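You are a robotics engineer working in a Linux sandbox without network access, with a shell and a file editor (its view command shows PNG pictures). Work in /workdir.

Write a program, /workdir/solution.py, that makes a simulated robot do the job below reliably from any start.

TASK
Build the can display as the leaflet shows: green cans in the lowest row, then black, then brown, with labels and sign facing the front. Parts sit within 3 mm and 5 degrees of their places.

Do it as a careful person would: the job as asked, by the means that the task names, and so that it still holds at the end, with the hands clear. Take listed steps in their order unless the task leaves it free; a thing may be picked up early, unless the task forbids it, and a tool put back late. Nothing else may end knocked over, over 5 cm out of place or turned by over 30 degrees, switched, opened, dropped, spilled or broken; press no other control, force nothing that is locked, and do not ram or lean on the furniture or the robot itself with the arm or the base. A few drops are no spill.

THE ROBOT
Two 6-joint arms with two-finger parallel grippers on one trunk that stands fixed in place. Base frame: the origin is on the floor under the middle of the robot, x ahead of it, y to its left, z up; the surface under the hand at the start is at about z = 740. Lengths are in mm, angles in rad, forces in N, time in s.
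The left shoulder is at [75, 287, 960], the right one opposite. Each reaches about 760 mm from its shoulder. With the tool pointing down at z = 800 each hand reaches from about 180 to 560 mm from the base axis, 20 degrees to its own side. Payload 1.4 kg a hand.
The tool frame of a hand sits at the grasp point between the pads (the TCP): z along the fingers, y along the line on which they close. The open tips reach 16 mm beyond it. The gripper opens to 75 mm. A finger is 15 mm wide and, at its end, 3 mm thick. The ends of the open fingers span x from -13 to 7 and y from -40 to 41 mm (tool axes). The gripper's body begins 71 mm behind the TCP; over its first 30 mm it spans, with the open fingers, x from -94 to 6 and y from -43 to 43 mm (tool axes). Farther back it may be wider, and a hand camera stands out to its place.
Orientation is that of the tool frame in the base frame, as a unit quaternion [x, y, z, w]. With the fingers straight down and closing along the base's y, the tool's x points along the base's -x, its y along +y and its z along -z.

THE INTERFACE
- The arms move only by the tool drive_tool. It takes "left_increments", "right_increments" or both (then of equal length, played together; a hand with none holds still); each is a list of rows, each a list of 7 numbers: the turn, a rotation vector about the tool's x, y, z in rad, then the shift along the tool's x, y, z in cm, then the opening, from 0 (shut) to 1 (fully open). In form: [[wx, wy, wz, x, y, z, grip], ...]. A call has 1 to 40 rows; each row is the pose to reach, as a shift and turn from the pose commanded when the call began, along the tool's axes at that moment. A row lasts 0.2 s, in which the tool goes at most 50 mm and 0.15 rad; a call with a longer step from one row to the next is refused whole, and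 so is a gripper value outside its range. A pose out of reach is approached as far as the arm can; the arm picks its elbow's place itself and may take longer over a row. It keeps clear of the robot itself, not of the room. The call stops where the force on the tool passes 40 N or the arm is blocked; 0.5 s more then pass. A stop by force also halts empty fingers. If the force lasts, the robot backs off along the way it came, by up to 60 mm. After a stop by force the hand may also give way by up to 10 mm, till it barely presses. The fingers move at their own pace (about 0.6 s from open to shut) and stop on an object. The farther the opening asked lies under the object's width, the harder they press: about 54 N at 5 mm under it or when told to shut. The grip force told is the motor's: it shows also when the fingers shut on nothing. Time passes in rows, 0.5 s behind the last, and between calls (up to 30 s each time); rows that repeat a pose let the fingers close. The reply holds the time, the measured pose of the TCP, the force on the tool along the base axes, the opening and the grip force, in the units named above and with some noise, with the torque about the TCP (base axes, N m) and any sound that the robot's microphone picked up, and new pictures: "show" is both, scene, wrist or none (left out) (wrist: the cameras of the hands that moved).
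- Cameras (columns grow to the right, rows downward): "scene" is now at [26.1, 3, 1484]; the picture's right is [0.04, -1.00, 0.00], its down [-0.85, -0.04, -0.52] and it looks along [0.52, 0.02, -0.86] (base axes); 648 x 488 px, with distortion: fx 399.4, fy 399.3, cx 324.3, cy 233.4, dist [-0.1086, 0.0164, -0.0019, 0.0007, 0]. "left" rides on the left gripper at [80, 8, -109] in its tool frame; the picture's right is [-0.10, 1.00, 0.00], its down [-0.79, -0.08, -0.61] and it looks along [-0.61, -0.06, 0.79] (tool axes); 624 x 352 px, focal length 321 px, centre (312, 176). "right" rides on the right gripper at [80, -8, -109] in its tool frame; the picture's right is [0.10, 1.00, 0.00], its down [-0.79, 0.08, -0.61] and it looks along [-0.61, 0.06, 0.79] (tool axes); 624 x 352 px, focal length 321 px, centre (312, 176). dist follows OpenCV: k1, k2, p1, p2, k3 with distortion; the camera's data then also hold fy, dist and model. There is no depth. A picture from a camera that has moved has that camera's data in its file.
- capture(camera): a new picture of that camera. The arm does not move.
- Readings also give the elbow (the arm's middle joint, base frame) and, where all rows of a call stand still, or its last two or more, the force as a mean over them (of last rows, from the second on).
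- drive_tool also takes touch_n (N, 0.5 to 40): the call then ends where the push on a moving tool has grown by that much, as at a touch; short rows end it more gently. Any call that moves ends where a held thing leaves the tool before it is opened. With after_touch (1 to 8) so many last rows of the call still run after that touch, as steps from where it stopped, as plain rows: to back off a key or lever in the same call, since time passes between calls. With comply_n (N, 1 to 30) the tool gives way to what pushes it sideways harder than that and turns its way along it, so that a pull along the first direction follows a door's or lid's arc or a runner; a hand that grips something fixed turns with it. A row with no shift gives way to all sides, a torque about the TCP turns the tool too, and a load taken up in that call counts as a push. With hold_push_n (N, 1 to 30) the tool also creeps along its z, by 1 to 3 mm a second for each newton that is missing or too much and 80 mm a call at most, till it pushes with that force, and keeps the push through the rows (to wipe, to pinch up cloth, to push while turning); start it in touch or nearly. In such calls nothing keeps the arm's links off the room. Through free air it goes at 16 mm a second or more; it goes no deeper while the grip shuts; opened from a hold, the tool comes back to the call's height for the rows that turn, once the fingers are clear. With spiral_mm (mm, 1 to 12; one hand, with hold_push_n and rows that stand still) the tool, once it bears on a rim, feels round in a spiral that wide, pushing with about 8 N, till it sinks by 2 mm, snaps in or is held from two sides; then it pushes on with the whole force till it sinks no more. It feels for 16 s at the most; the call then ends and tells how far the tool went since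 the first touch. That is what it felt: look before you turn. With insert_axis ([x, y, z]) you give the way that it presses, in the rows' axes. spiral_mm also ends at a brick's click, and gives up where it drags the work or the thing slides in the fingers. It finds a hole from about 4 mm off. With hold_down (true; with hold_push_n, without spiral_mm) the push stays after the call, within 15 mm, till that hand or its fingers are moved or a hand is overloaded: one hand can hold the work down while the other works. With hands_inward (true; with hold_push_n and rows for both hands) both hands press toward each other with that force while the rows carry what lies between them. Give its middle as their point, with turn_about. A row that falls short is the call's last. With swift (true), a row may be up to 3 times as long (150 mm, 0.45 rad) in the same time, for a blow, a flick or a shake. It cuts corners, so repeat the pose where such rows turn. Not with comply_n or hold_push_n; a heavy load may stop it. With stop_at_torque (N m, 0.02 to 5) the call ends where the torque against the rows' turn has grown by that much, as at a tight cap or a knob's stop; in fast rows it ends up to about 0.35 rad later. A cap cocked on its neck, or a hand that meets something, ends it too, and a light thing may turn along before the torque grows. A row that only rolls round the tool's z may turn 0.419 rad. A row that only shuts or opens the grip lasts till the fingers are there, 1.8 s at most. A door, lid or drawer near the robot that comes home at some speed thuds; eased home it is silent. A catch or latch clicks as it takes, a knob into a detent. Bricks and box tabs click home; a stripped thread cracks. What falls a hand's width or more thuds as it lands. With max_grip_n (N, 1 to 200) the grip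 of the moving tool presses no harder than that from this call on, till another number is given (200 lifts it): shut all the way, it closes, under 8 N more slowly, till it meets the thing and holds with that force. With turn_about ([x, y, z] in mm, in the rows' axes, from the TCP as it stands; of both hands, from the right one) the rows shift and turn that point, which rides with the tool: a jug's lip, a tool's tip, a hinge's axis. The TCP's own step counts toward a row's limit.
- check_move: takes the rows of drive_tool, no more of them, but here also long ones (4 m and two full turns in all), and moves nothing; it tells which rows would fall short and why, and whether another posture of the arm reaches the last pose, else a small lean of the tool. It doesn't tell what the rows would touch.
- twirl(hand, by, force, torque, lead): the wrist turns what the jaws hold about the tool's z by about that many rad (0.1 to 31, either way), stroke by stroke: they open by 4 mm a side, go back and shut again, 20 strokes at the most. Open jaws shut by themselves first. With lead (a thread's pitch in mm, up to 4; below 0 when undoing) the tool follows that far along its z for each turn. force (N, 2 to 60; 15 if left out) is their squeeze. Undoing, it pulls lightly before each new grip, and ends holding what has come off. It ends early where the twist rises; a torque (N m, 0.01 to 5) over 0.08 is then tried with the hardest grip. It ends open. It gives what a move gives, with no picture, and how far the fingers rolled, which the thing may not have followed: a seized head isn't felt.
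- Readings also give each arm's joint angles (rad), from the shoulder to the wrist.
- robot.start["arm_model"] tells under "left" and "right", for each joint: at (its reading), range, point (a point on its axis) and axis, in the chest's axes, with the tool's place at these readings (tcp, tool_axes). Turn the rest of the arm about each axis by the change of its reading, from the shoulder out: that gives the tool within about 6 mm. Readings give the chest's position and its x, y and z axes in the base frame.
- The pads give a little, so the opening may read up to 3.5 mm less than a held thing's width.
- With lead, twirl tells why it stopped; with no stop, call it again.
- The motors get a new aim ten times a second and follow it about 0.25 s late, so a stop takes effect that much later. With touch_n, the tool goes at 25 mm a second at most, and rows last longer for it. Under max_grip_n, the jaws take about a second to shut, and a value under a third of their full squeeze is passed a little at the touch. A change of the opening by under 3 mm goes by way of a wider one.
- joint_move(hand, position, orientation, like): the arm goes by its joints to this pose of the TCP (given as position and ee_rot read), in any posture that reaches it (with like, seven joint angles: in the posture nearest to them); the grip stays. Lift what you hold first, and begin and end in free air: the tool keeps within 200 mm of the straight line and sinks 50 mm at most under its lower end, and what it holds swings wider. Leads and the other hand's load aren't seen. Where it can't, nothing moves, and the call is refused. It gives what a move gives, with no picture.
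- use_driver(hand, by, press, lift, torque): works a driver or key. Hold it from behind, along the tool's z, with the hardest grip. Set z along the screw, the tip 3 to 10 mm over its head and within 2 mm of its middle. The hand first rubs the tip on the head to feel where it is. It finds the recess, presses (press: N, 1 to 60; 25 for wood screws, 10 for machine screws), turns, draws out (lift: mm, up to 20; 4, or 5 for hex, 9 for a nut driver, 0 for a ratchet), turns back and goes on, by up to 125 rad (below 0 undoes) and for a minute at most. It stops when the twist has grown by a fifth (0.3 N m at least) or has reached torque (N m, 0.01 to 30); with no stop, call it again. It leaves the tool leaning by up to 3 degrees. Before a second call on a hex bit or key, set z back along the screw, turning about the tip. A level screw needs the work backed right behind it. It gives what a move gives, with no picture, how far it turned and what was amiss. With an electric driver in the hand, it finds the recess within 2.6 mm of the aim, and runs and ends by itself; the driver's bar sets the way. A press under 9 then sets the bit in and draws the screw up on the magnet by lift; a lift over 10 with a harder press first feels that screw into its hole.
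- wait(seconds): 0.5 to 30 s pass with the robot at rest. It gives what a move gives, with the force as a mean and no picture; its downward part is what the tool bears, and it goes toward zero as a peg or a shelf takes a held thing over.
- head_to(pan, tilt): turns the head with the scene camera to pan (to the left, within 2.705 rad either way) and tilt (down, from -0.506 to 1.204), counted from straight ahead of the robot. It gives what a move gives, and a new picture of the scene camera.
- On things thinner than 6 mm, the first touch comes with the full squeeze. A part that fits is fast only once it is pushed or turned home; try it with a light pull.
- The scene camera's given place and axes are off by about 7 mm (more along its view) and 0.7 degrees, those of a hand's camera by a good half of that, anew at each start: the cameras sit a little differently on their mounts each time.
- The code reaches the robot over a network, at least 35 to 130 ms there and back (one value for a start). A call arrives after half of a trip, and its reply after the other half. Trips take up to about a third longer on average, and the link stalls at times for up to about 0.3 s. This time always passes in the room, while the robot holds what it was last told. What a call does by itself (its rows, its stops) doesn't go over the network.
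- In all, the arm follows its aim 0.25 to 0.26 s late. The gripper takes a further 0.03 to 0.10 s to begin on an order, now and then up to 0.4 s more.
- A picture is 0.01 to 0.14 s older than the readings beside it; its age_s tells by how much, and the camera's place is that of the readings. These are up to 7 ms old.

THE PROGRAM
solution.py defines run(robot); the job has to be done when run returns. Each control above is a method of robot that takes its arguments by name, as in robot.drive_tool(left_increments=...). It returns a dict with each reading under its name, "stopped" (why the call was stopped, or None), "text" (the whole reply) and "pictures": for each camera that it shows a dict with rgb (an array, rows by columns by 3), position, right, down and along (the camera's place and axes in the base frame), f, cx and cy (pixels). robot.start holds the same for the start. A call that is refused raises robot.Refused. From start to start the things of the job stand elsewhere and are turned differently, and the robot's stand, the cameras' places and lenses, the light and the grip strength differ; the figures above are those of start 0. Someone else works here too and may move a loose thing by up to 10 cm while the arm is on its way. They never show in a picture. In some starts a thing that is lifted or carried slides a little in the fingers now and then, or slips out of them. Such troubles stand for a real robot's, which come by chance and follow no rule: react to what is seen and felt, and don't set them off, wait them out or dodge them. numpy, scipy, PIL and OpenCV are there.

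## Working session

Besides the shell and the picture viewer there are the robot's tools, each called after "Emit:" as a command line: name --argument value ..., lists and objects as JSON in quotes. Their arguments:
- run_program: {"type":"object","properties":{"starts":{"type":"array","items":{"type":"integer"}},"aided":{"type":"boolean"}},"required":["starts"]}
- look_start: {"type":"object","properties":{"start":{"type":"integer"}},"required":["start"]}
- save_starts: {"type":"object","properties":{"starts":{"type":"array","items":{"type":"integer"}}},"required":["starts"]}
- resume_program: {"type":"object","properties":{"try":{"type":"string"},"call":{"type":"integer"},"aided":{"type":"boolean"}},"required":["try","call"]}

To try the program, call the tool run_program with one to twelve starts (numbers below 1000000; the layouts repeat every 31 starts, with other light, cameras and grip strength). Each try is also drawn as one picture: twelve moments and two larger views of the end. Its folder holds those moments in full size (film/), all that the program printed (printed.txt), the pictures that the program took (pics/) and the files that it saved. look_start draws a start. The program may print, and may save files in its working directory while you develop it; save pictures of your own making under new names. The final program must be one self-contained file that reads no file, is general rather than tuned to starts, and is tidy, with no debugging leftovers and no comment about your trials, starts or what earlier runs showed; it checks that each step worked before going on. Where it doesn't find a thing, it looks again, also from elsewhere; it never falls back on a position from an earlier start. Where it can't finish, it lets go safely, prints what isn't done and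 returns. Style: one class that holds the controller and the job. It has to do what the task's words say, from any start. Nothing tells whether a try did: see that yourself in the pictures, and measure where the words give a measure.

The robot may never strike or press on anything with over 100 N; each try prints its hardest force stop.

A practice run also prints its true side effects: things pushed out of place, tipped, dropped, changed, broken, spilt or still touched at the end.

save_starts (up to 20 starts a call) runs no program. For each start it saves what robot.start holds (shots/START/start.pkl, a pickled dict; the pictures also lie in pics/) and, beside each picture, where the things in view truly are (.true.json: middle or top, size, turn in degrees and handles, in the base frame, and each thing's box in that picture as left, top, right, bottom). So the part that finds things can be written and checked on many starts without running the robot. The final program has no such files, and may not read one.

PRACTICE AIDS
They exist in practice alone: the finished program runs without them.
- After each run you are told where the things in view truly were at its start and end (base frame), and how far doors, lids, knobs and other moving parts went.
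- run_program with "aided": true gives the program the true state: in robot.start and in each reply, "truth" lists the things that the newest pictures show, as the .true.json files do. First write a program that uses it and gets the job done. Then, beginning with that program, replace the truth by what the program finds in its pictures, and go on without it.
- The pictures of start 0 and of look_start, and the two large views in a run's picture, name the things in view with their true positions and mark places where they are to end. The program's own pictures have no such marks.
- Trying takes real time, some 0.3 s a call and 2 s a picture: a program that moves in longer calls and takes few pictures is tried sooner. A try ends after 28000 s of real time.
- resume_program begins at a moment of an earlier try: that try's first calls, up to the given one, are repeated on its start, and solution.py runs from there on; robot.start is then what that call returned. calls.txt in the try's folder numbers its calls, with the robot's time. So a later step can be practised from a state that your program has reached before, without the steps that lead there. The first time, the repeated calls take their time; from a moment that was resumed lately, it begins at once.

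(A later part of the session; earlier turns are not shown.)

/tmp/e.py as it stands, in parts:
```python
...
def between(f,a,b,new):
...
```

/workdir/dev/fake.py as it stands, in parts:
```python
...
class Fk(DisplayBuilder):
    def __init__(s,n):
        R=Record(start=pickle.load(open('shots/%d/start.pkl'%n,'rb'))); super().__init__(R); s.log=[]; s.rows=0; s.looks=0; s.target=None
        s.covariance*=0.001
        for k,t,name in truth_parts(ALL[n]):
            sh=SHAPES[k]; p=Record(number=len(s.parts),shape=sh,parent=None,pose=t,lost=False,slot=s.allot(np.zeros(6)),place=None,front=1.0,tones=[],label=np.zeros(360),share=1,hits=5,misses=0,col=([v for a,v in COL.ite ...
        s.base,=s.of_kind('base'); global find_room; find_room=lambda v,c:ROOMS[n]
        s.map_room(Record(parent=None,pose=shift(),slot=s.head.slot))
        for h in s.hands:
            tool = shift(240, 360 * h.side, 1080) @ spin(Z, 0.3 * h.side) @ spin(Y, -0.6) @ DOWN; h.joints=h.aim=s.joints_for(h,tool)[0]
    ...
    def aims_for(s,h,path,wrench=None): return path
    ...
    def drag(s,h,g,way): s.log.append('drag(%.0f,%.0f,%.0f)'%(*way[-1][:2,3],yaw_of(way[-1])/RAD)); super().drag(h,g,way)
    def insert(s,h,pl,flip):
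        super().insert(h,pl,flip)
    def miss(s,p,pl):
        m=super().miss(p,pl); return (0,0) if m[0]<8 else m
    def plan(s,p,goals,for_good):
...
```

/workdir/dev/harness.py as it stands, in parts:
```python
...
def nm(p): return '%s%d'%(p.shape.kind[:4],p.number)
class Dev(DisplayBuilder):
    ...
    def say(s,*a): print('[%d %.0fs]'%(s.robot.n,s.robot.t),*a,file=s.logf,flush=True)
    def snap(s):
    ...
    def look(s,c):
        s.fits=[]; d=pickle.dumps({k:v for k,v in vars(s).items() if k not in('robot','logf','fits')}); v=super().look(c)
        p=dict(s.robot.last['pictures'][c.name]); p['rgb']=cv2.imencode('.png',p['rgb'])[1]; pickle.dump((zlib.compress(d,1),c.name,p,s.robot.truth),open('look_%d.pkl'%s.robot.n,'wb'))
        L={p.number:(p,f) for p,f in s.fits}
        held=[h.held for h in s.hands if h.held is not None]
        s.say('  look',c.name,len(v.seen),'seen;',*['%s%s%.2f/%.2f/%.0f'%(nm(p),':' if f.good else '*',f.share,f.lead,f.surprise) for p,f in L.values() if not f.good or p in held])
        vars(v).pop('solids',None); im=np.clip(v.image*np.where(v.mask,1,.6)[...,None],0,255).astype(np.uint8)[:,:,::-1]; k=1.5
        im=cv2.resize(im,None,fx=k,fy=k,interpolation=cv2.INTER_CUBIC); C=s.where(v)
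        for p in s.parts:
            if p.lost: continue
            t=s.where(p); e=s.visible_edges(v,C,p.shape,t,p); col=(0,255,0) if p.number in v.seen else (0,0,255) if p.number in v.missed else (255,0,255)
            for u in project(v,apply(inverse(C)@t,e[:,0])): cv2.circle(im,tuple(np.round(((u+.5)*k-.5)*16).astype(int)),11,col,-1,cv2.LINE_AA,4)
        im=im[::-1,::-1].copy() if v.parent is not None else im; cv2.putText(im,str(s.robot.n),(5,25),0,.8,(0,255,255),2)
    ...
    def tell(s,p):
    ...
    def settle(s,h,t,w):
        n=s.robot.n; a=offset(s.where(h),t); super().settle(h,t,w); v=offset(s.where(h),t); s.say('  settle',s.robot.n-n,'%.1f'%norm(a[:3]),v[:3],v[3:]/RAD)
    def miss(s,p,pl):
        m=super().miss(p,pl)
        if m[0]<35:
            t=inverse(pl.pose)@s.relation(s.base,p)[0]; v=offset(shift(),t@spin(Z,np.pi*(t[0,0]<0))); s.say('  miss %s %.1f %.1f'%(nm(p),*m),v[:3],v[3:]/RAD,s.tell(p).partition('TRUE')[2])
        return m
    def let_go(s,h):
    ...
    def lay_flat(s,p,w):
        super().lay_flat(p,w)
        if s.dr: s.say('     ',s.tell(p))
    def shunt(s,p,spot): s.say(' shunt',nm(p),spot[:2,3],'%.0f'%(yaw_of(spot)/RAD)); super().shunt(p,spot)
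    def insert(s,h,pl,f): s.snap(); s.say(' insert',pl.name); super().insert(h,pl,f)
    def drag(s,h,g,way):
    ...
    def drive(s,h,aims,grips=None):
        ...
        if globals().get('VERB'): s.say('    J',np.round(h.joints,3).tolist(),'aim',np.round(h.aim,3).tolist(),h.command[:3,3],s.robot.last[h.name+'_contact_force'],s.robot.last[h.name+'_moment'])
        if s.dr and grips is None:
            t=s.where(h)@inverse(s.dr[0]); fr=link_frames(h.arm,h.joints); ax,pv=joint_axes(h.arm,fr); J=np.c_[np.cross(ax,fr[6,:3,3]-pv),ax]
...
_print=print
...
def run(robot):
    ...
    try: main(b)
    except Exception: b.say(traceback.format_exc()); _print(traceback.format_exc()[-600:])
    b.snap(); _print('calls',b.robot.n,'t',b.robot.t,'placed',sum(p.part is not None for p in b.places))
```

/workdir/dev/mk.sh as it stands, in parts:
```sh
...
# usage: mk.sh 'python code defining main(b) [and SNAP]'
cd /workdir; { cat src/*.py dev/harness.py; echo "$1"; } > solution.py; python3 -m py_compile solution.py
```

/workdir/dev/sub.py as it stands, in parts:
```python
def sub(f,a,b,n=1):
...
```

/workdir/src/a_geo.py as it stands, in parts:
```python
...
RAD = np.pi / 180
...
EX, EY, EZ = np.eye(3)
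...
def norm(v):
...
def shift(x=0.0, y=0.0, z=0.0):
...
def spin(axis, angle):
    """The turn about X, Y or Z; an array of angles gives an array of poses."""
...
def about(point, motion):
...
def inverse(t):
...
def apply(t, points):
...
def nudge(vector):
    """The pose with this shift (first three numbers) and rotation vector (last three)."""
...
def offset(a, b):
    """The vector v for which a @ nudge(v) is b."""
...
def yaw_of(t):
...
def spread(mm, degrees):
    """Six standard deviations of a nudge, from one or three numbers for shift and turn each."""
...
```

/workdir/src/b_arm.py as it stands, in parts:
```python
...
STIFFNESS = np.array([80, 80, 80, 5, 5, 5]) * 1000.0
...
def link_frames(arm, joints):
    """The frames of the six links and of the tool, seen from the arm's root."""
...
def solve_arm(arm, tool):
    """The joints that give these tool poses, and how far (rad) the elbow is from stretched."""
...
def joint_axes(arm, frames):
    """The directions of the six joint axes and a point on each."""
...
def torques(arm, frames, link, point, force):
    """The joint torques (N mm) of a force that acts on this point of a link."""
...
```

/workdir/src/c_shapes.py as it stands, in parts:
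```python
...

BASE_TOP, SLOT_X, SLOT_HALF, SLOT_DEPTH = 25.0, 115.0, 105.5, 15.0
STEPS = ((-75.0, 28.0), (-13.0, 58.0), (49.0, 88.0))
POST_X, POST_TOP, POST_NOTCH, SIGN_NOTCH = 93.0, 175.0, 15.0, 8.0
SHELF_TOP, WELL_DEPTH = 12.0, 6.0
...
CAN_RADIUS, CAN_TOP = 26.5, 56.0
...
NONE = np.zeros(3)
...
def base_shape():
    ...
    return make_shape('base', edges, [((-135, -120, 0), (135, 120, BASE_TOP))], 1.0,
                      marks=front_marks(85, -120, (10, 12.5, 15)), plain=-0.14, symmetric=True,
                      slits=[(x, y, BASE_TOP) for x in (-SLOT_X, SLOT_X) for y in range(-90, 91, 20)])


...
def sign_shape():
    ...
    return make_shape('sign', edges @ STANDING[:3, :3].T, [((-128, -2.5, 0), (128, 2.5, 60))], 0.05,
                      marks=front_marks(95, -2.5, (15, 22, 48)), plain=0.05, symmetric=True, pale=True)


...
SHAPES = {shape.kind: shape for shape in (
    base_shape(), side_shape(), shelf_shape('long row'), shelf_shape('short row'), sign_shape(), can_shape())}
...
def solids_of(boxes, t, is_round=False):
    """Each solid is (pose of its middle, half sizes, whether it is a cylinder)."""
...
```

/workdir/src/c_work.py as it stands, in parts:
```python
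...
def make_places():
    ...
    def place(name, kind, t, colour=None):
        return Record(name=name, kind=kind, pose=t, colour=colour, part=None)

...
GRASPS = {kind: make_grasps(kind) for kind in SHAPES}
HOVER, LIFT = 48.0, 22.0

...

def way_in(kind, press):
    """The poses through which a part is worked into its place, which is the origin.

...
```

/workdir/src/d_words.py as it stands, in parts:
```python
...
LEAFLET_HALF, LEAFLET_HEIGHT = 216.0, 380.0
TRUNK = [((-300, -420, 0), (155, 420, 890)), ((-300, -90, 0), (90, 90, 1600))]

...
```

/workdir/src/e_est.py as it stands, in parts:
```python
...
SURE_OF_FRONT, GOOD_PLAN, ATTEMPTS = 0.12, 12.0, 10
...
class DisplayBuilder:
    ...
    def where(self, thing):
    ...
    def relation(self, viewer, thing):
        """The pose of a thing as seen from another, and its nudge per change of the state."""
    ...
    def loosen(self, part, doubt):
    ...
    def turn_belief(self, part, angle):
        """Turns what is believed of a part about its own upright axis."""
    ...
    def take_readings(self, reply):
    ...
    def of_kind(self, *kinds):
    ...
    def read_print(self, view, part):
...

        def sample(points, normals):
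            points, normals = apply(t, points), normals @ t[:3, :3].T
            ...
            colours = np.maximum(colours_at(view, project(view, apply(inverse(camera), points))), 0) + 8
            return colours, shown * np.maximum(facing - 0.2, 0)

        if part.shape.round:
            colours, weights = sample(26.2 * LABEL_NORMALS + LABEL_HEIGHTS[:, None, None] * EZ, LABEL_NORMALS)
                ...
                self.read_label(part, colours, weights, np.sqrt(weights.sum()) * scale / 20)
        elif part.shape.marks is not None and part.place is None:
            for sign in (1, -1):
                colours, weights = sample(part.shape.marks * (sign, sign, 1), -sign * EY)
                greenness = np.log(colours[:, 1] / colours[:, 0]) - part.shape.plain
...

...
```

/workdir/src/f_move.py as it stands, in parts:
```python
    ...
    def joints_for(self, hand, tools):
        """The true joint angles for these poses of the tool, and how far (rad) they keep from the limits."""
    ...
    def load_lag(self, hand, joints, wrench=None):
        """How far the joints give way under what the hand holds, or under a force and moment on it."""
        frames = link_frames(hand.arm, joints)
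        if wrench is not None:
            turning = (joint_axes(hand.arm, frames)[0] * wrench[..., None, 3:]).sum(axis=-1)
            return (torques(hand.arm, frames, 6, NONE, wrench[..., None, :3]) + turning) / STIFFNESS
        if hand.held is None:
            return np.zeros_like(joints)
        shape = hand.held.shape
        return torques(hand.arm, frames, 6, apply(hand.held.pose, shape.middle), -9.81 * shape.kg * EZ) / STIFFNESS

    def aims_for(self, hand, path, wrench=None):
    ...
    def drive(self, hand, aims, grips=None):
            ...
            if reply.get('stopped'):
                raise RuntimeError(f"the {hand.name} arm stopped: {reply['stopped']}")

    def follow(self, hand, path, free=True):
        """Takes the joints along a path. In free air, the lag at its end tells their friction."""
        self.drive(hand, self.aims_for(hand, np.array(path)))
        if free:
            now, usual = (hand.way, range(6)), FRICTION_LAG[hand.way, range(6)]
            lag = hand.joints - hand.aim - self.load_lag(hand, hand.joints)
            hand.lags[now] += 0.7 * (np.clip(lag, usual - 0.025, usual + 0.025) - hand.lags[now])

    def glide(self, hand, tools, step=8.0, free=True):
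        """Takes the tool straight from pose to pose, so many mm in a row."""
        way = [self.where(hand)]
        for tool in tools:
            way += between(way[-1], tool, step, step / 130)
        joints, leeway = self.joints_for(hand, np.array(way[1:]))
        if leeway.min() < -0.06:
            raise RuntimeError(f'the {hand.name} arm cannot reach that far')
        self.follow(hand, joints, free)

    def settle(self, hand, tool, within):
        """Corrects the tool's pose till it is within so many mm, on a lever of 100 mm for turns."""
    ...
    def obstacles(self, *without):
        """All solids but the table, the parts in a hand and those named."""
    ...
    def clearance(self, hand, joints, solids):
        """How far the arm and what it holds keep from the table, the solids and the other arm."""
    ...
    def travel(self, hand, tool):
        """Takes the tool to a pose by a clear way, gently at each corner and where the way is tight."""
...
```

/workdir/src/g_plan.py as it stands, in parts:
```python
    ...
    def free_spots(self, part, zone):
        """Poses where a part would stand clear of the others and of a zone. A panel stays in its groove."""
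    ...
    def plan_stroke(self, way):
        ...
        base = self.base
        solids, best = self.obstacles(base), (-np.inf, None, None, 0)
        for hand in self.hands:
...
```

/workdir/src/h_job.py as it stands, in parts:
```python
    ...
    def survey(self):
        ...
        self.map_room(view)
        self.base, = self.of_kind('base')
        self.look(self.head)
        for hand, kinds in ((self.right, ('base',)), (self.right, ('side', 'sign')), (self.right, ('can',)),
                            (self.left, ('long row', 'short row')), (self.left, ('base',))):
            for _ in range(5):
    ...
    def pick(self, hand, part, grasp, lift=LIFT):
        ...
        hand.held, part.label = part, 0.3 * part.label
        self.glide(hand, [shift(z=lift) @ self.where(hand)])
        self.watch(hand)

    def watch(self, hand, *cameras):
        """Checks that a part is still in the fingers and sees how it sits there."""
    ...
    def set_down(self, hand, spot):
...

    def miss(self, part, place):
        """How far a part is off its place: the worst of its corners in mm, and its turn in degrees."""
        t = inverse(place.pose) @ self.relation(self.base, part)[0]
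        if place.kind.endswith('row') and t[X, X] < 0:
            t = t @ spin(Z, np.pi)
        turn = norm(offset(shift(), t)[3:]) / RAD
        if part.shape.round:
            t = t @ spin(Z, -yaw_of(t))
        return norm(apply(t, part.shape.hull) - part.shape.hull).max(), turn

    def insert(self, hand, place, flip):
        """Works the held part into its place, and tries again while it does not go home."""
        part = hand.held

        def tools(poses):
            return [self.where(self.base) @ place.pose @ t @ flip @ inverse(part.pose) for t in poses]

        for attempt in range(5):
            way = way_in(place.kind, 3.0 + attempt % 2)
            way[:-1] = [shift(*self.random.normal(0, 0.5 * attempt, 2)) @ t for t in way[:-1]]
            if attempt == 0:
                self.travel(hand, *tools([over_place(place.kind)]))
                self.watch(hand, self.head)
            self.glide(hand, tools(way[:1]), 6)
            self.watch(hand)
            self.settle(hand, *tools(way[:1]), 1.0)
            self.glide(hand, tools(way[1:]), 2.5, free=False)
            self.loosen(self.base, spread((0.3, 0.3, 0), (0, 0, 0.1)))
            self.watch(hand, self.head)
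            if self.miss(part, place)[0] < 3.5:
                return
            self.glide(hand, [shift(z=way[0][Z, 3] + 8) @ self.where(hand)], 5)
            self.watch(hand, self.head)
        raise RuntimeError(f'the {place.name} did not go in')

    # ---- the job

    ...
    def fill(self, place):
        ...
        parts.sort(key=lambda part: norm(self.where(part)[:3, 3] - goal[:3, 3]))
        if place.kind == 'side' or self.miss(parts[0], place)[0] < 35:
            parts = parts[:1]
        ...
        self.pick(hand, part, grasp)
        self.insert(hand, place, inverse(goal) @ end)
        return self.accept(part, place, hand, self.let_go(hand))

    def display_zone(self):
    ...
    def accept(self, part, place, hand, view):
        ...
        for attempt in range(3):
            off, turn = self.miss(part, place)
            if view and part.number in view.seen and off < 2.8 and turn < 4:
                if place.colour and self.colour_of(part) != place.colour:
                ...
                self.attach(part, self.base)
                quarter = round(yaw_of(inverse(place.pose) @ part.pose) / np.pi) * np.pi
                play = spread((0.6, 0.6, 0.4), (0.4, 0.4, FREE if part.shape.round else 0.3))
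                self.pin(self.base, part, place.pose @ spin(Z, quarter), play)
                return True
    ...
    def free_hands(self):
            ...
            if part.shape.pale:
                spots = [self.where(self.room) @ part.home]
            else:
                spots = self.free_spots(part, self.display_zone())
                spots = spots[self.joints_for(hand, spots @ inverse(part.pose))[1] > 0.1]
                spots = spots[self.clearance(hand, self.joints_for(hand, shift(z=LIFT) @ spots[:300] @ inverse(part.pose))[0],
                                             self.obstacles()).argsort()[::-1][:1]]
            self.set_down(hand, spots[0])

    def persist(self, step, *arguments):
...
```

```bash
cd /workdir && python3 - <<'E'
import sys,re; sys.path.insert(0,'dev')
from sub import sub
sub('c_shapes.py',"25.0, 115.0, 105.5, 15.0","25.0, 115.0, 105.5, 14.0")
sub('c_shapes.py',"plain=-0.14, symmetric=True,","plain=-0.14, print_size=8, symmetric=True,")
sub('c_shapes.py',"plain=0.05, symmetric=True","plain=0.05, print_size=40, symmetric=True")
sub('d_words.py',"((-300, -420, 0), (155, 420, 890))","((-300, -425, 0), (160, 425, 920))")
sub('e_est.py',"def sample(points, normals):","def sample(points, normals, least=0.2):")
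sub('e_est.py',"np.maximum(facing - 0.2, 0)\n\n        if part","np.maximum(facing - least, 0)\n\n        if part")
sub('e_est.py',"part.shape.marks is not None and part.place is None:","part.shape.marks is not None and part.front < 2 * SURE_OF_FRONT:")
sub('e_est.py',"sample(part.shape.marks * (sign, sign, 1), -sign * EY)","sample(part.shape.marks * (sign, sign, 1), -sign * EY,\n                                          max(0.2, 1.3 / scale / part.shape.print_size))")
s=open('src/c_work.py').read(); i=s.index('def way_in'); s=s[:i]+'''def way_in(kind):
    """How a part is worked into its place, which is the origin: its toe, and steps of (pose, push at the toe).

    The part goes in askew with its toe first, which finds the opening and leads the rest.
    """
    def step(at, push=(0, 0, 0), roll=0, pitch=0, yaw=0):
        turn = spin(Z, yaw * RAD) @ spin(Y, pitch * RAD) @ spin(X, roll * RAD)
        return shift(*at) @ about(toe, turn), np.array(push, float)

    if kind == 'side':
        toe, top = (-105, 0, 0), SLOT_DEPTH
        steps = [step((9, 2.3, top + 8), roll=10, pitch=-5), step((9, 2.3, top - 2), (0, 0, -0.3), 10, -5),
                 step((9, 0, top - 3), (0, -1.2, -0.5), 10, -5), step((8, 0, top - 7), (0, -0.8, -0.8), 2, -5),
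                 step((-1, 0, top - 9), (-1.2, 0, -0.5), 0, -5), step((-1, 0, 3), (-1.2, 0, -0.5), 0, -1),
                 step((0, 0, -1), (-0.3, 0, -1))]
    elif kind == 'sign':
        toe, top = (SLOT_X, 0, 0), POST_NOTCH + SIGN_NOTCH
        steps = [step((0, 1.2, top + 7), roll=10, pitch=3), step((0, 1.2, top - 2), (0, 0, -0.3), 10, 3),
                 step((0, 0, top - 3), (0, -0.6, -0.5), 10, 3), step((0, 0, top - 11), (0, -0.3, -0.5), 4, 3.5),
                 step((0, 0, top - 11), (0, 0, -0.5), 4, 1.3, -0.3), step((0, 0, top - 12), (0, 0, -0.5), 4, 1, 1.5),
                 step((0, 0, 6), (0, 0, -0.5)), step((2, 0, 5), (0.6, 0, -0.6)), step((-2, 0, 4), (-0.6, 0, -0.6)),
                 step((0, 0, -1), (0, 0, -1))]
    elif kind == 'can':
        toe = (CAN_RADIUS, 0, 0)
        steps = [step((-5, 0, WELL_DEPTH + 7), pitch=8), step((-5, 0, 1), (0, 0, -0.3), pitch=8),
                 step((1, 0, 0), (0.9, 0, -0.5), pitch=8), step((1, 0, -1), (0.7, 0, -1)), step((0, 0, -1), (0, 0, -1))]
    else:
        toe = (0, 0, 0)
        steps = [step((0, 0, 23)), step((0, 0, 14), (0, 0, -0.5)), step((0, 0, 9), (0, 0, -1.5)), step((0, 0, -1), (0, 0, -1.5))]
    return Record(toe=toe, poses=[t for t, _ in steps], pushes=[push for _, push in steps])


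WAYS_IN = {kind: way_in(kind) for kind in SHAPES}
ENGAGED = {'side': 8.0, 'long row': 7.0, 'short row': 7.0, 'sign': 4.5, 'can': 3.5}


def over_place(kind):
    """The pose of a part, seen from its place, at which its way in begins."""
    return shift(0, 0 if kind == 'side' else -14, 12) @ WAYS_IN[kind].poses[0]
'''
open('src/c_work.py','w').write(s)
sub('c_work.py',"HOVER, LIFT = 48.0, 22.0","HOVER, LIFT = 48.0, 25.0")
sub('c_work.py',"colour=colour, part=None)","colour=colour, part=None, parent=None)")
sub('f_move.py','''        """How far the joints give way under what the hand holds, or under a force and moment on it."""
        frames = link_frames(hand.arm, joints)
        if wrench is not None:
            turning = (joint_axes(hand.arm, frames)[0] * wrench[..., None, 3:]).sum(axis=-1)
            return (torques(hand.arm, frames, 6, NONE, wrench[..., None, :3]) + turning) / STIFFNESS
        if hand.held is None:
            return np.zeros_like(joints)
        shape = hand.held.shape
        return torques(hand.arm, frames, 6, apply(hand.held.pose, shape.middle), -9.81 * shape.kg * EZ) / STIFFNESS
''','''        """How far the joints give way under what the hand holds and under a force and moment on it."""
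        frames, load = link_frames(hand.arm, joints), np.zeros_like(joints)
        if wrench is not None:
            load += torques(hand.arm, frames, 6, NONE, wrench[..., None, :3])
            load += (joint_axes(hand.arm, frames)[0] * wrench[..., None, 3:]).sum(axis=-1)
        if hand.held is not None:
            shape = hand.held.shape
            load += torques(hand.arm, frames, 6, apply(hand.held.pose, shape.middle), -9.81 * shape.kg * EZ)
        return load / STIFFNESS
''')
sub('f_move.py','''                raise RuntimeError(f"the {hand.name} arm stopped: {reply['stopped']}")
''','''                raise RuntimeError(f"the {hand.name} arm stopped: {reply['stopped']}")
            if 'out of reach' in reply['text']:
                self.regain_command(hand, reply)
                raise RuntimeError(f'the {hand.name} arm fell short')

    def regain_command(self, hand, reply):
        """After a row that fell short the commanded pose is unknown, so a known one is set by joint_move."""
        hand.aim, hand.command = hand.joints, shift(*hand.arm.root) @ link_frames(hand.arm, hand.joints)[6]
        for away in (0, 10, 25):
            tool = shift(away, 0, away) @ hand.command
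            try:
                moved = self.robot.joint_move(hand=hand.name, position=tool[:3, 3].tolist(),
                                              orientation=Rotation.from_matrix(tool[:3, :3]).as_quat().tolist(),
                                              like=list(reply[hand.name + '_joint angles']))
            except self.robot.Refused:
                continue
            hand.aim, hand.command = solve_arm(hand.arm, shift(*-hand.arm.root) @ tool)[0], tool
            return self.take_readings(moved)
''')
sub('f_move.py','''    def settle(self, hand''','''    def press(self, hand, tools, pushes, toe):
        """Like a slow glide, while the point toe of the tool's frame pushes with these forces."""
        way, forces = [self.where(hand)], [NONE]
        for tool, push in zip(tools, pushes):
            count = max(len(between(way[-1], tool, 2.5, 0.02)), int(norm(push - forces[-1]) / 0.35) + 1)
            way += [way[-1] @ nudge(offset(way[-1], tool) * (i + 1) / count) for i in range(count)]
            forces += list(np.linspace(forces[-1], push, count + 1)[1:])
        way, forces = np.array(way[1:]), -np.array(forces[1:])
        path = self.joints_for(hand, way)[0]
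        self.drive(hand, self.aims_for(hand, path, np.c_[forces, np.cross(way[:, :3, :3] @ toe, forces)]))

    def settle(self, hand''')
sub('g_plan.py',"solids, best = self.obstacles(base), (-np.inf, None, None, 0)","solids, best = self.obstacles(base) + solids_of(TRUNK[:1], shift(45)), (-np.inf, None, None, 0)")
s=open('src/h_job.py').read(); i=s.index('    def miss('); j=s.index('    # ---- the job')
s=s[:i]+'''    def miss(self, part, place):
        """How far a part's underside is beside and above its place (mm), and how far it is turned (degrees)."""
        t = inverse(place.pose) @ self.relation(place.parent, part)[0]
        feet = part.shape.hull[part.shape.hull[:, Z] < 0.5]
        off = apply(t @ spin(Z, -yaw_of(t)) if part.shape.round else t, feet) - feet
        return norm(off[:, :2]).max(), np.abs(off[:, Z]).max(), norm(offset(shift(), t)[3:]) / RAD

    def insert(self, hand, place):
        """Works the held part into its place, and tries again while it does not go home."""
        part, way = hand.held, WAYS_IN[place.kind]

        def tools(*poses):
            return [self.where(place.parent) @ place.pose @ t @ inverse(part.pose) for t in poses]

        self.travel(hand, *tools(over_place(place.kind)))
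        self.watch(hand, self.head)
        for attempt in range(7):
            stray = shift(*self.random.normal(0, min(0.4 * attempt, 1.5), 2))
            self.glide(hand, tools(stray @ way.poses[0]), 6)
            self.watch(hand)
            self.settle(hand, *tools(stray @ way.poses[0]), 1.0)
            axes = (self.where(place.parent) @ place.pose)[:3, :3]
            self.press(hand, tools(*stray @ way.poses), way.pushes @ axes.T, apply(part.pose, way.toe))
            self.loosen(self.base, spread((0.3, 0.3, 0), (0, 0, 0.1)))
            self.watch(hand, self.head)
            beside, above, _ = self.miss(part, place)
            if beside < 6 and above < ENGAGED[place.kind]:
                return
            self.rise(hand, tools(way.poses[0])[0][Z, 3] - self.where(hand)[Z, 3] + 6)
            self.watch(hand, self.head)
        raise RuntimeError(f'the {place.name} did not go in')

'''+s[j:]
open('src/h_job.py','w').write(s)
sub('c_work.py',"poses=[t for t, _ in steps], pushes=[push for _, push in steps])","poses=np.array([t for t, _ in steps]), pushes=np.array([push for _, push in steps]))")
sub('h_job.py','''        self.glide(hand, [shift(z=lift) @ self.where(hand)])
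        self.watch(hand)
''','''        part.home = self.relation(self.room, part)[0]
        self.rise(hand, lift)
        self.watch(hand)

    def rise(self, hand, height):
        """Lifts the hand straight up, and again if what it holds has kept it back."""
        goal = shift(z=height) @ self.where(hand)
        for _ in range(4):
            self.glide(hand, [goal], 6)
            if self.where(hand)[Z, 3] > goal[Z, 3] - 4:
                break
''')
sub('h_job.py',"        self.base, = self.of_kind('base')\n","        self.base, = self.of_kind('base')\n        for place in self.places:\n            place.parent = self.base\n")
sub('h_job.py',"if place.kind == 'side' or self.miss(parts[0], place)[0] < 35:","if place.kind == 'side' or norm(self.where(parts[0])[:3, 3] - goal[:3, 3]) < 35:")
sub('h_job.py',"        self.insert(hand, place, inverse(goal) @ end)\n","        self.turn_belief(part, yaw_of(inverse(end) @ goal))\n        self.insert(hand, place)\n")
sub('h_job.py',"""            off, turn = self.miss(part, place)
            if view and part.number in view.seen and off < 2.8 and turn < 4:""","""            beside, above, turn = self.miss(part, place)
            if view and part.number in view.seen and beside < 4 and above < 2.5 and turn < 3.5:""")
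sub('h_job.py',"""                quarter = round(yaw_of(inverse(place.pose) @ part.pose) / np.pi) * np.pi
""","")
sub('h_job.py',"place.pose @ spin(Z, quarter), play","place.pose, play")
sub('h_job.py',"""                spots = [self.where(self.room) @ part.home]
            else:
                spots = self.free_spots(part, self.display_zone())
                spots = spots[self.joints_for(hand, spots @ inverse(part.pose))[1] > 0.1]
                spots = spots[self.clearance(hand, self.joints_for(hand, shift(z=LIFT) @ spots[:300] @ inverse(part.pose))[0],
                                             self.obstacles()).argsort()[::-1][:1]]
            self.set_down(hand, spots[0])
""","""                self.insert(hand, Record(name='panel', kind='side', parent=self.room, pose=part.home))
                self.let_go(hand)
                continue
            spots = self.free_spots(part, self.display_zone())
            spots = spots[self.joints_for(hand, spots @ inverse(part.pose))[1] > 0.1][:300]
            above = self.joints_for(hand, shift(z=LIFT) @ spots @ inverse(part.pose))[0]
            self.set_down(hand, spots[self.clearance(hand, above, self.obstacles()).argmax()])
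""")
sub('dev/harness.py',"""        if m[0]<35:
            t=inverse(pl.pose)@s.relation(s.base,p)[0]; v=offset(shift(),t@spin(Z,np.pi*(t[0,0]<0))); s.say('  miss %s %.1f %.1f'%(nm(p),*m),v[:3],v[3:]/RAD,s.tell(p).partition('TRUE')[2])
        return m""","""        s.say('  miss %s %.1f %.1f %.1f'%(nm(p),*m),*s.off(p,pl)); return m
    def off(s,p,pl,at=np.eye(4)):
        v=offset(at,inverse(pl.pose)@s.relation(pl.parent,p)[0]); return v[:3],v[3:]/RAD,s.tell(p).partition('TRUE')[2]
    def press(s,h,*a):
        s.say('  press from',*s.off(h.held,s.pl,WAYS_IN[s.pl.kind].poses[0])); super().press(h,*a)""")
sub('dev/harness.py',"def insert(s,h,pl,f): s.snap(); s.say(' insert',pl.name); super().insert(h,pl,f)","def insert(s,h,pl): s.pl=pl; s.snap(); s.say(' insert',pl.name); super().insert(h,pl)")
sub('dev/harness.py',"""        n=s.robot.n; a=offset(s.where(h),t); super().settle(h,t,w); v=offset(s.where(h),t); s.say('  settle',s.robot.n-n,'%.1f'%norm(a[:3]),v[:3],v[3:]/RAD)""","""        super().settle(h,t,w)""")
sub('dev/harness.py',"""        s.say('  look',c.name""","""        if globals().get('LOOKS') or v.missed or any(p.number not in v.seen and c is not s.head for p in held): s.say('  look',c.name""")
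sub('dev/harness.py',"        if s.dr and grips is None:","        if s.dr and grips is None and globals().get('VERB'):")
sub('dev/harness.py',"        if s.dr: s.say","        if s.dr and globals().get('VERB'): s.say")
sub('dev/harness.py',"_print(traceback.format_exc()[-600:])","_print(traceback.format_exc()[-150:])")
sub('dev/fake.py',"""    def insert(s,h,pl,flip):
        super().insert(h,pl,flip)
""","")
sub('dev/fake.py',"return (0,0) if m[0]<8 else m","return (0,0,0) if m[0]<8 else m")
sub('dev/fake.py',"s.base,=s.of_kind('base');","s.base,=s.of_kind('base'); [setattr(pl,'parent',s.base) for pl in s.places];")
E
cat > dev/lg.sh <<'E'
#!/bin/bash
# lg.sh RUN [from-pattern] : short logs
cd /workdir; for d in runs/$1*; do echo "== $d"; sed -n "/${2:-surveyed}/,\$p" $d/log.txt | grep -v '^ \|^Trace\|^Runtime' | grep -v "${3:-zzzz}" | sed 's/  */ /g; s/\.0,/,/g; s/\.0\]/]/g' | cut -c1-170; done
E
chmod +x dev/lg.sh; OMP_NUM_THREADS=1 python3 dev/fake.py 6 1 6 | cut -c1-500; dev/mk.sh "ATTEMPTS=4
def main(b):
    b.survey(); b.persist(b.set_base); [b.persist(b.fill,p) for p in b.places[:6]]"
```

```text
1 OK 14s cpu, 163 s, 55 looks: | R:si1/35$3 | R:si2/35$3 | L:lo3/0$1 | L:lo7/0$1 | L:sh11/10$2 | R:si14/30$5
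6 OK 17s cpu, 201 s, 67 looks: R:ba0/30 drag(360,27,-90) | R:si1/35$3 | R:si2/35$3 | L:lo7/0$1 | L:lo3/0$1 | [shunt(650,352)>(508,335) L:sh11/30$12] L:sh11/10$1 | R:si14/30$4
```

Emit:
run_program --starts '[1,4,6,7]' --aided true

```text
start 1: the program ran to its end; ended at 637 s after 471 calls; force stops 0; side effects: cd side0 is still touched; picture: runs/024_start1/film.png
truly, at the start (base frame, mm): display base middle [380.0, -2.0, 752.0], turned -90.0 degrees; stepped side middle [523.0, -192.0, 835.0], turned 2.0 degrees; stepped side middle [525.0, -237.0, 835.0], turned 2.0 degrees; three-well shelf middle [326.0, 309.0, 746.0], turned -91.0 degrees; slim sweet corn tuna can middle [345.0, -257.0, 768.0], turned -143.0 degrees; slim sweet corn tuna can middle [388.0, -437.0, 768.0], turned -65.0 degrees; slim sweet corn tuna can middle [610.0, -350.0, 768.0], turned -18.0 degrees; three-well shelf middle [419.0, 303.0, 746.0], turned -94.0 degrees; slim hot pepper tuna can middle [283.0, -469.0, 768.0], turned -145.0 degrees; slim hot pepper tuna can middle [487.0, -353.0, 768.0], turned -47.0 degrees; slim hot pepper tuna can middle [556.0, -447.0, 768.0], turned -128.0 degrees; two-well shelf middle [552.0, 295.0, 746.0], turned -81.0 degrees; slim sweet pepper tuna can middle [398.0, -354.0, 768.0], turned -29.0 degrees; slim sweet pepper tuna can middle [471.0, -437.0, 768.0], turned -125.0 degrees; header sign middle [527.0, -282.0, 778.0], turned -178.0 degrees; tuna fillet tin middle [290.0, -580.0, 753.0], turned -87.0 degrees
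truly, at the end (base frame, mm): display base middle [380.0, -1.0, 752.0], turned -90.0 degrees; stepped side middle [388.0, 110.0, 868.0], turned 0.0 degrees; stepped side middle [526.0, -239.0, 835.0], turned 5.0 degrees; three-well shelf middle [326.0, 309.0, 746.0], turned -91.0 degrees; slim sweet corn tuna can middle [388.0, -437.0, 768.0], turned -65.0 degrees; slim sweet corn tuna can middle [610.0, -350.0, 768.0], turned -18.0 degrees; three-well shelf middle [419.0, 303.0, 746.0], turned -94.0 degrees; slim hot pepper tuna can middle [283.0, -469.0, 768.0], turned -145.0 degrees; slim hot pepper tuna can middle [487.0, -353.0, 768.0], turned -47.0 degrees; slim hot pepper tuna can middle [556.0, -447.0, 768.0], turned -128.0 degrees; two-well shelf middle [552.0, 295.0, 746.0], turned -81.0 degrees; slim sweet pepper tuna can middle [398.0, -354.0, 768.0], turned -29.0 degrees; slim sweet pepper tuna can middle [471.0, -437.0, 768.0], turned -125.0 degrees; header sign middle [530.0, -284.0, 778.0], turned -175.0 degrees; panel rest middle [527.0, -240.0, 750.0], turned -85.0 degrees; can display leaflet middle [785.0, -95.0, 873.0], turned -89.0 degrees
[131] Setback: the left side did not go in
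[239] Setback: the left side did not go in
[360] Setback: the left side did not go in
[471] Setback: the left side did not go in
     ~~~~~~~~~~~~~~~^^^^^^^^^
  File "solution.py", line 2048, in persist
    raise RuntimeError('too many attempts')
RuntimeError: too many attempts

calls 471 t 637.0 placed 0

start 4: the program ran to its end; ended at 496 s after 375 calls; force stops 0; side effects: none; picture: runs/024_start4/film.png
truly, at the start (base frame, mm): display base middle [496.0, 87.0, 752.0], turned -95.0 degrees; stepped side middle [495.0, -90.0, 835.0], turned 1.0 degrees; stepped side middle [496.0, -135.0, 835.0], turned 1.0 degrees; three-well shelf middle [369.0, 389.0, 746.0], turned -98.0 degrees; slim sweet corn tuna can middle [316.0, -223.0, 768.0], turned -122.0 degrees; slim sweet corn tuna can middle [425.0, -343.0, 768.0], turned -87.0 degrees; slim sweet corn tuna can middle [729.0, -232.0, 768.0], turned -57.0 degrees; three-well shelf middle [469.0, 406.0, 746.0], turned -88.0 degrees; slim hot pepper tuna can middle [348.0, -377.0, 768.0], turned 168.0 degrees; slim hot pepper tuna can middle [571.0, -257.0, 768.0], turned -77.0 degrees; slim hot pepper tuna can middle [655.0, -348.0, 768.0], turned -118.0 degrees; two-well shelf middle [560.0, 391.0, 746.0], turned -90.0 degrees; slim sweet pepper tuna can middle [418.0, -259.0, 768.0], turned -50.0 degrees; slim sweet pepper tuna can middle [525.0, -355.0, 768.0], turned -147.0 degrees; header sign middle [497.0, -180.0, 778.0], turned -179.0 degrees; tuna fillet tin middle [340.0, -480.0, 753.0], turned -87.0 degrees
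truly, at the end (base frame, mm): display base middle [383.0, 73.0, 752.0], turned -90.0 degrees; stepped side middle [383.0, 187.0, 838.0], turned 0.0 degrees; stepped side middle [385.0, -43.0, 838.0], turned 0.0 degrees; three-well shelf middle [309.0, 72.0, 785.0], turned 90.0 degrees; slim sweet corn tuna can middle [316.0, -223.0, 768.0], turned -122.0 degrees; slim sweet corn tuna can middle [425.0, -343.0, 768.0], turned -87.0 degrees; slim sweet corn tuna can middle [729.0, -232.0, 768.0], turned -57.0 degrees; three-well shelf middle [371.0, 73.0, 815.0], turned 91.0 degrees; slim hot pepper tuna can middle [348.0, -377.0, 768.0], turned 168.0 degrees; slim hot pepper tuna can middle [571.0, -257.0, 768.0], turned -77.0 degrees; slim hot pepper tuna can middle [655.0, -348.0, 768.0], turned -118.0 degrees; two-well shelf middle [433.0, 73.0, 845.0], turned 90.0 degrees; slim sweet pepper tuna can middle [418.0, -259.0, 768.0], turned -50.0 degrees; slim sweet pepper tuna can middle [525.0, -355.0, 768.0], turned -147.0 degrees; header sign middle [477.0, 74.0, 932.0], turned -90.0 degrees; panel rest middle [496.0, -130.0, 750.0], turned -90.0 degrees
calls 375 t 495.8 placed 6

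start 6: the program ran to its end; ended at 1282 s after 961 calls; force stops 0; side effects: none; picture: runs/024_start6/film.png
truly, at the start (base frame, mm): display base middle [378.0, 50.0, 752.0], turned -85.0 degrees; stepped side middle [435.0, -140.0, 835.0], turned 0.0 degrees; stepped side middle [435.0, -185.0, 835.0], turned 0.0 degrees; three-well shelf middle [299.0, 351.0, 746.0], turned 95.0 degrees; slim sweet corn tuna can middle [305.0, -305.0, 768.0], turned -125.0 degrees; slim sweet corn tuna can middle [390.0, -424.0, 768.0], turned -83.0 degrees; slim sweet corn tuna can middle [657.0, -297.0, 768.0], turned -25.0 degrees; three-well shelf middle [452.0, 340.0, 746.0], turned -91.0 degrees; slim hot pepper tuna can middle [305.0, -401.0, 768.0], turned -56.0 degrees; slim hot pepper tuna can middle [487.0, -309.0, 768.0], turned -15.0 degrees; slim hot pepper tuna can middle [654.0, -382.0, 768.0], turned -110.0 degrees; two-well shelf middle [650.0, 352.0, 746.0], turned -86.0 degrees; slim sweet pepper tuna can middle [388.0, -305.0, 768.0], turned -45.0 degrees; slim sweet pepper tuna can middle [512.0, -387.0, 768.0], turned -126.0 degrees; header sign middle [435.0, -230.0, 778.0], turned -180.0 degrees; tuna fillet tin middle [290.0, -530.0, 753.0], turned -87.0 degrees
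truly, at the end (base frame, mm): display base middle [350.0, 21.0, 752.0], turned -90.0 degrees; stepped side middle [349.0, 135.0, 838.0], turned 0.0 degrees; stepped side middle [350.0, -95.0, 838.0], turned 0.0 degrees; three-well shelf middle [337.0, 21.0, 815.0], turned -90.0 degrees; slim sweet corn tuna can middle [305.0, -305.0, 768.0], turned -125.0 degrees; slim sweet corn tuna can middle [390.0, -424.0, 768.0], turned -83.0 degrees; slim sweet corn tuna can middle [657.0, -297.0, 768.0], turned -25.0 degrees; three-well shelf middle [274.0, 20.0, 785.0], turned 90.0 degrees; slim hot pepper tuna can middle [305.0, -401.0, 768.0], turned -56.0 degrees; slim hot pepper tuna can middle [487.0, -309.0, 768.0], turned -15.0 degrees; two-well shelf middle [399.0, 21.0, 845.0], turned 90.0 degrees; slim sweet pepper tuna can middle [388.0, -305.0, 768.0], turned -45.0 degrees; slim sweet pepper tuna can middle [512.0, -387.0, 768.0], turned -126.0 degrees; header sign middle [443.0, 21.0, 932.0], turned -90.0 degrees; panel rest middle [443.0, -187.0, 750.0], turned -90.0 degrees; can display leaflet middle [720.0, -16.0, 873.0], turned -85.0 degrees
[149] Setback: the left side did not go in
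[227] Setback: the panel did not go in
[345] Setback: the left side did not go in
[660] Setback: the right side did not go in
calls 961 t 1282.4 placed 6

start 7: the program ran to its end; ended at 630 s after 467 calls; force stops 0; side effects: cd side0 is still touched; picture: runs/024_start7/film.png
truly, at the start (base frame, mm): display base middle [344.0, 6.0, 752.0], turned -89.0 degrees; stepped side middle [362.0, -184.0, 835.0], turned 4.0 degrees; stepped side middle [365.0, -229.0, 835.0], turned 4.0 degrees; three-well shelf middle [234.0, 312.0, 746.0], turned -89.0 degrees; slim sweet corn tuna can middle [235.0, -366.0, 768.0], turned -88.0 degrees; slim sweet corn tuna can middle [334.0, -461.0, 768.0], turned -61.0 degrees; slim sweet corn tuna can middle [558.0, -311.0, 768.0], turned -47.0 degrees; three-well shelf middle [353.0, 324.0, 746.0], turned -90.0 degrees; slim hot pepper tuna can middle [214.0, -474.0, 768.0], turned 5.0 degrees; slim hot pepper tuna can middle [438.0, -349.0, 768.0], turned -49.0 degrees; slim hot pepper tuna can middle [571.0, -417.0, 768.0], turned -125.0 degrees; two-well shelf middle [464.0, 308.0, 746.0], turned -92.0 degrees; slim sweet pepper tuna can middle [331.0, -366.0, 768.0], turned -40.0 degrees; slim sweet pepper tuna can middle [430.0, -451.0, 768.0], turned -113.0 degrees; header sign middle [368.0, -274.0, 778.0], turned -176.0 degrees; panel rest middle [365.0, -229.0, 750.0], turned -86.0 degrees
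truly, at the end (base frame, mm): display base middle [344.0, 6.0, 752.0], turned -89.0 degrees; stepped side middle [328.0, 120.0, 882.0], turned 3.0 degrees; stepped side middle [366.0, -232.0, 835.0], turned 6.0 degrees; three-well shelf middle [234.0, 312.0, 746.0], turned -89.0 degrees; slim sweet corn tuna can middle [235.0, -366.0, 768.0], turned -88.0 degrees; slim sweet corn tuna can middle [334.0, -461.0, 768.0], turned -61.0 degrees; slim sweet corn tuna can middle [558.0, -311.0, 768.0], turned -47.0 degrees; three-well shelf middle [353.0, 324.0, 746.0], turned -90.0 degrees; slim hot pepper tuna can middle [214.0, -474.0, 768.0], turned 5.0 degrees; slim hot pepper tuna can middle [438.0, -349.0, 768.0], turned -49.0 degrees; slim hot pepper tuna can middle [571.0, -417.0, 768.0], turned -125.0 degrees; two-well shelf middle [464.0, 308.0, 746.0], turned -92.0 degrees; slim sweet pepper tuna can middle [331.0, -366.0, 768.0], turned -40.0 degrees; slim sweet pepper tuna can middle [430.0, -451.0, 768.0], turned -113.0 degrees; header sign middle [371.0, -277.0, 778.0], turned -174.0 degrees; can display leaflet middle [676.0, 62.0, 873.0], turned -102.0 degrees
[134] Setback: the left side did not go in
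[247] Setback: the left side did not go in
[355] Setback: the left side did not go in
[467] Setback: the left side did not go in
     ~~~~~~~~~~~~~~~^^^^^^^^^
  File "solution.py", line 2048, in persist
    raise RuntimeError('too many attempts')
RuntimeError: too many attempts

calls 467 t 629.5 placed 0
```

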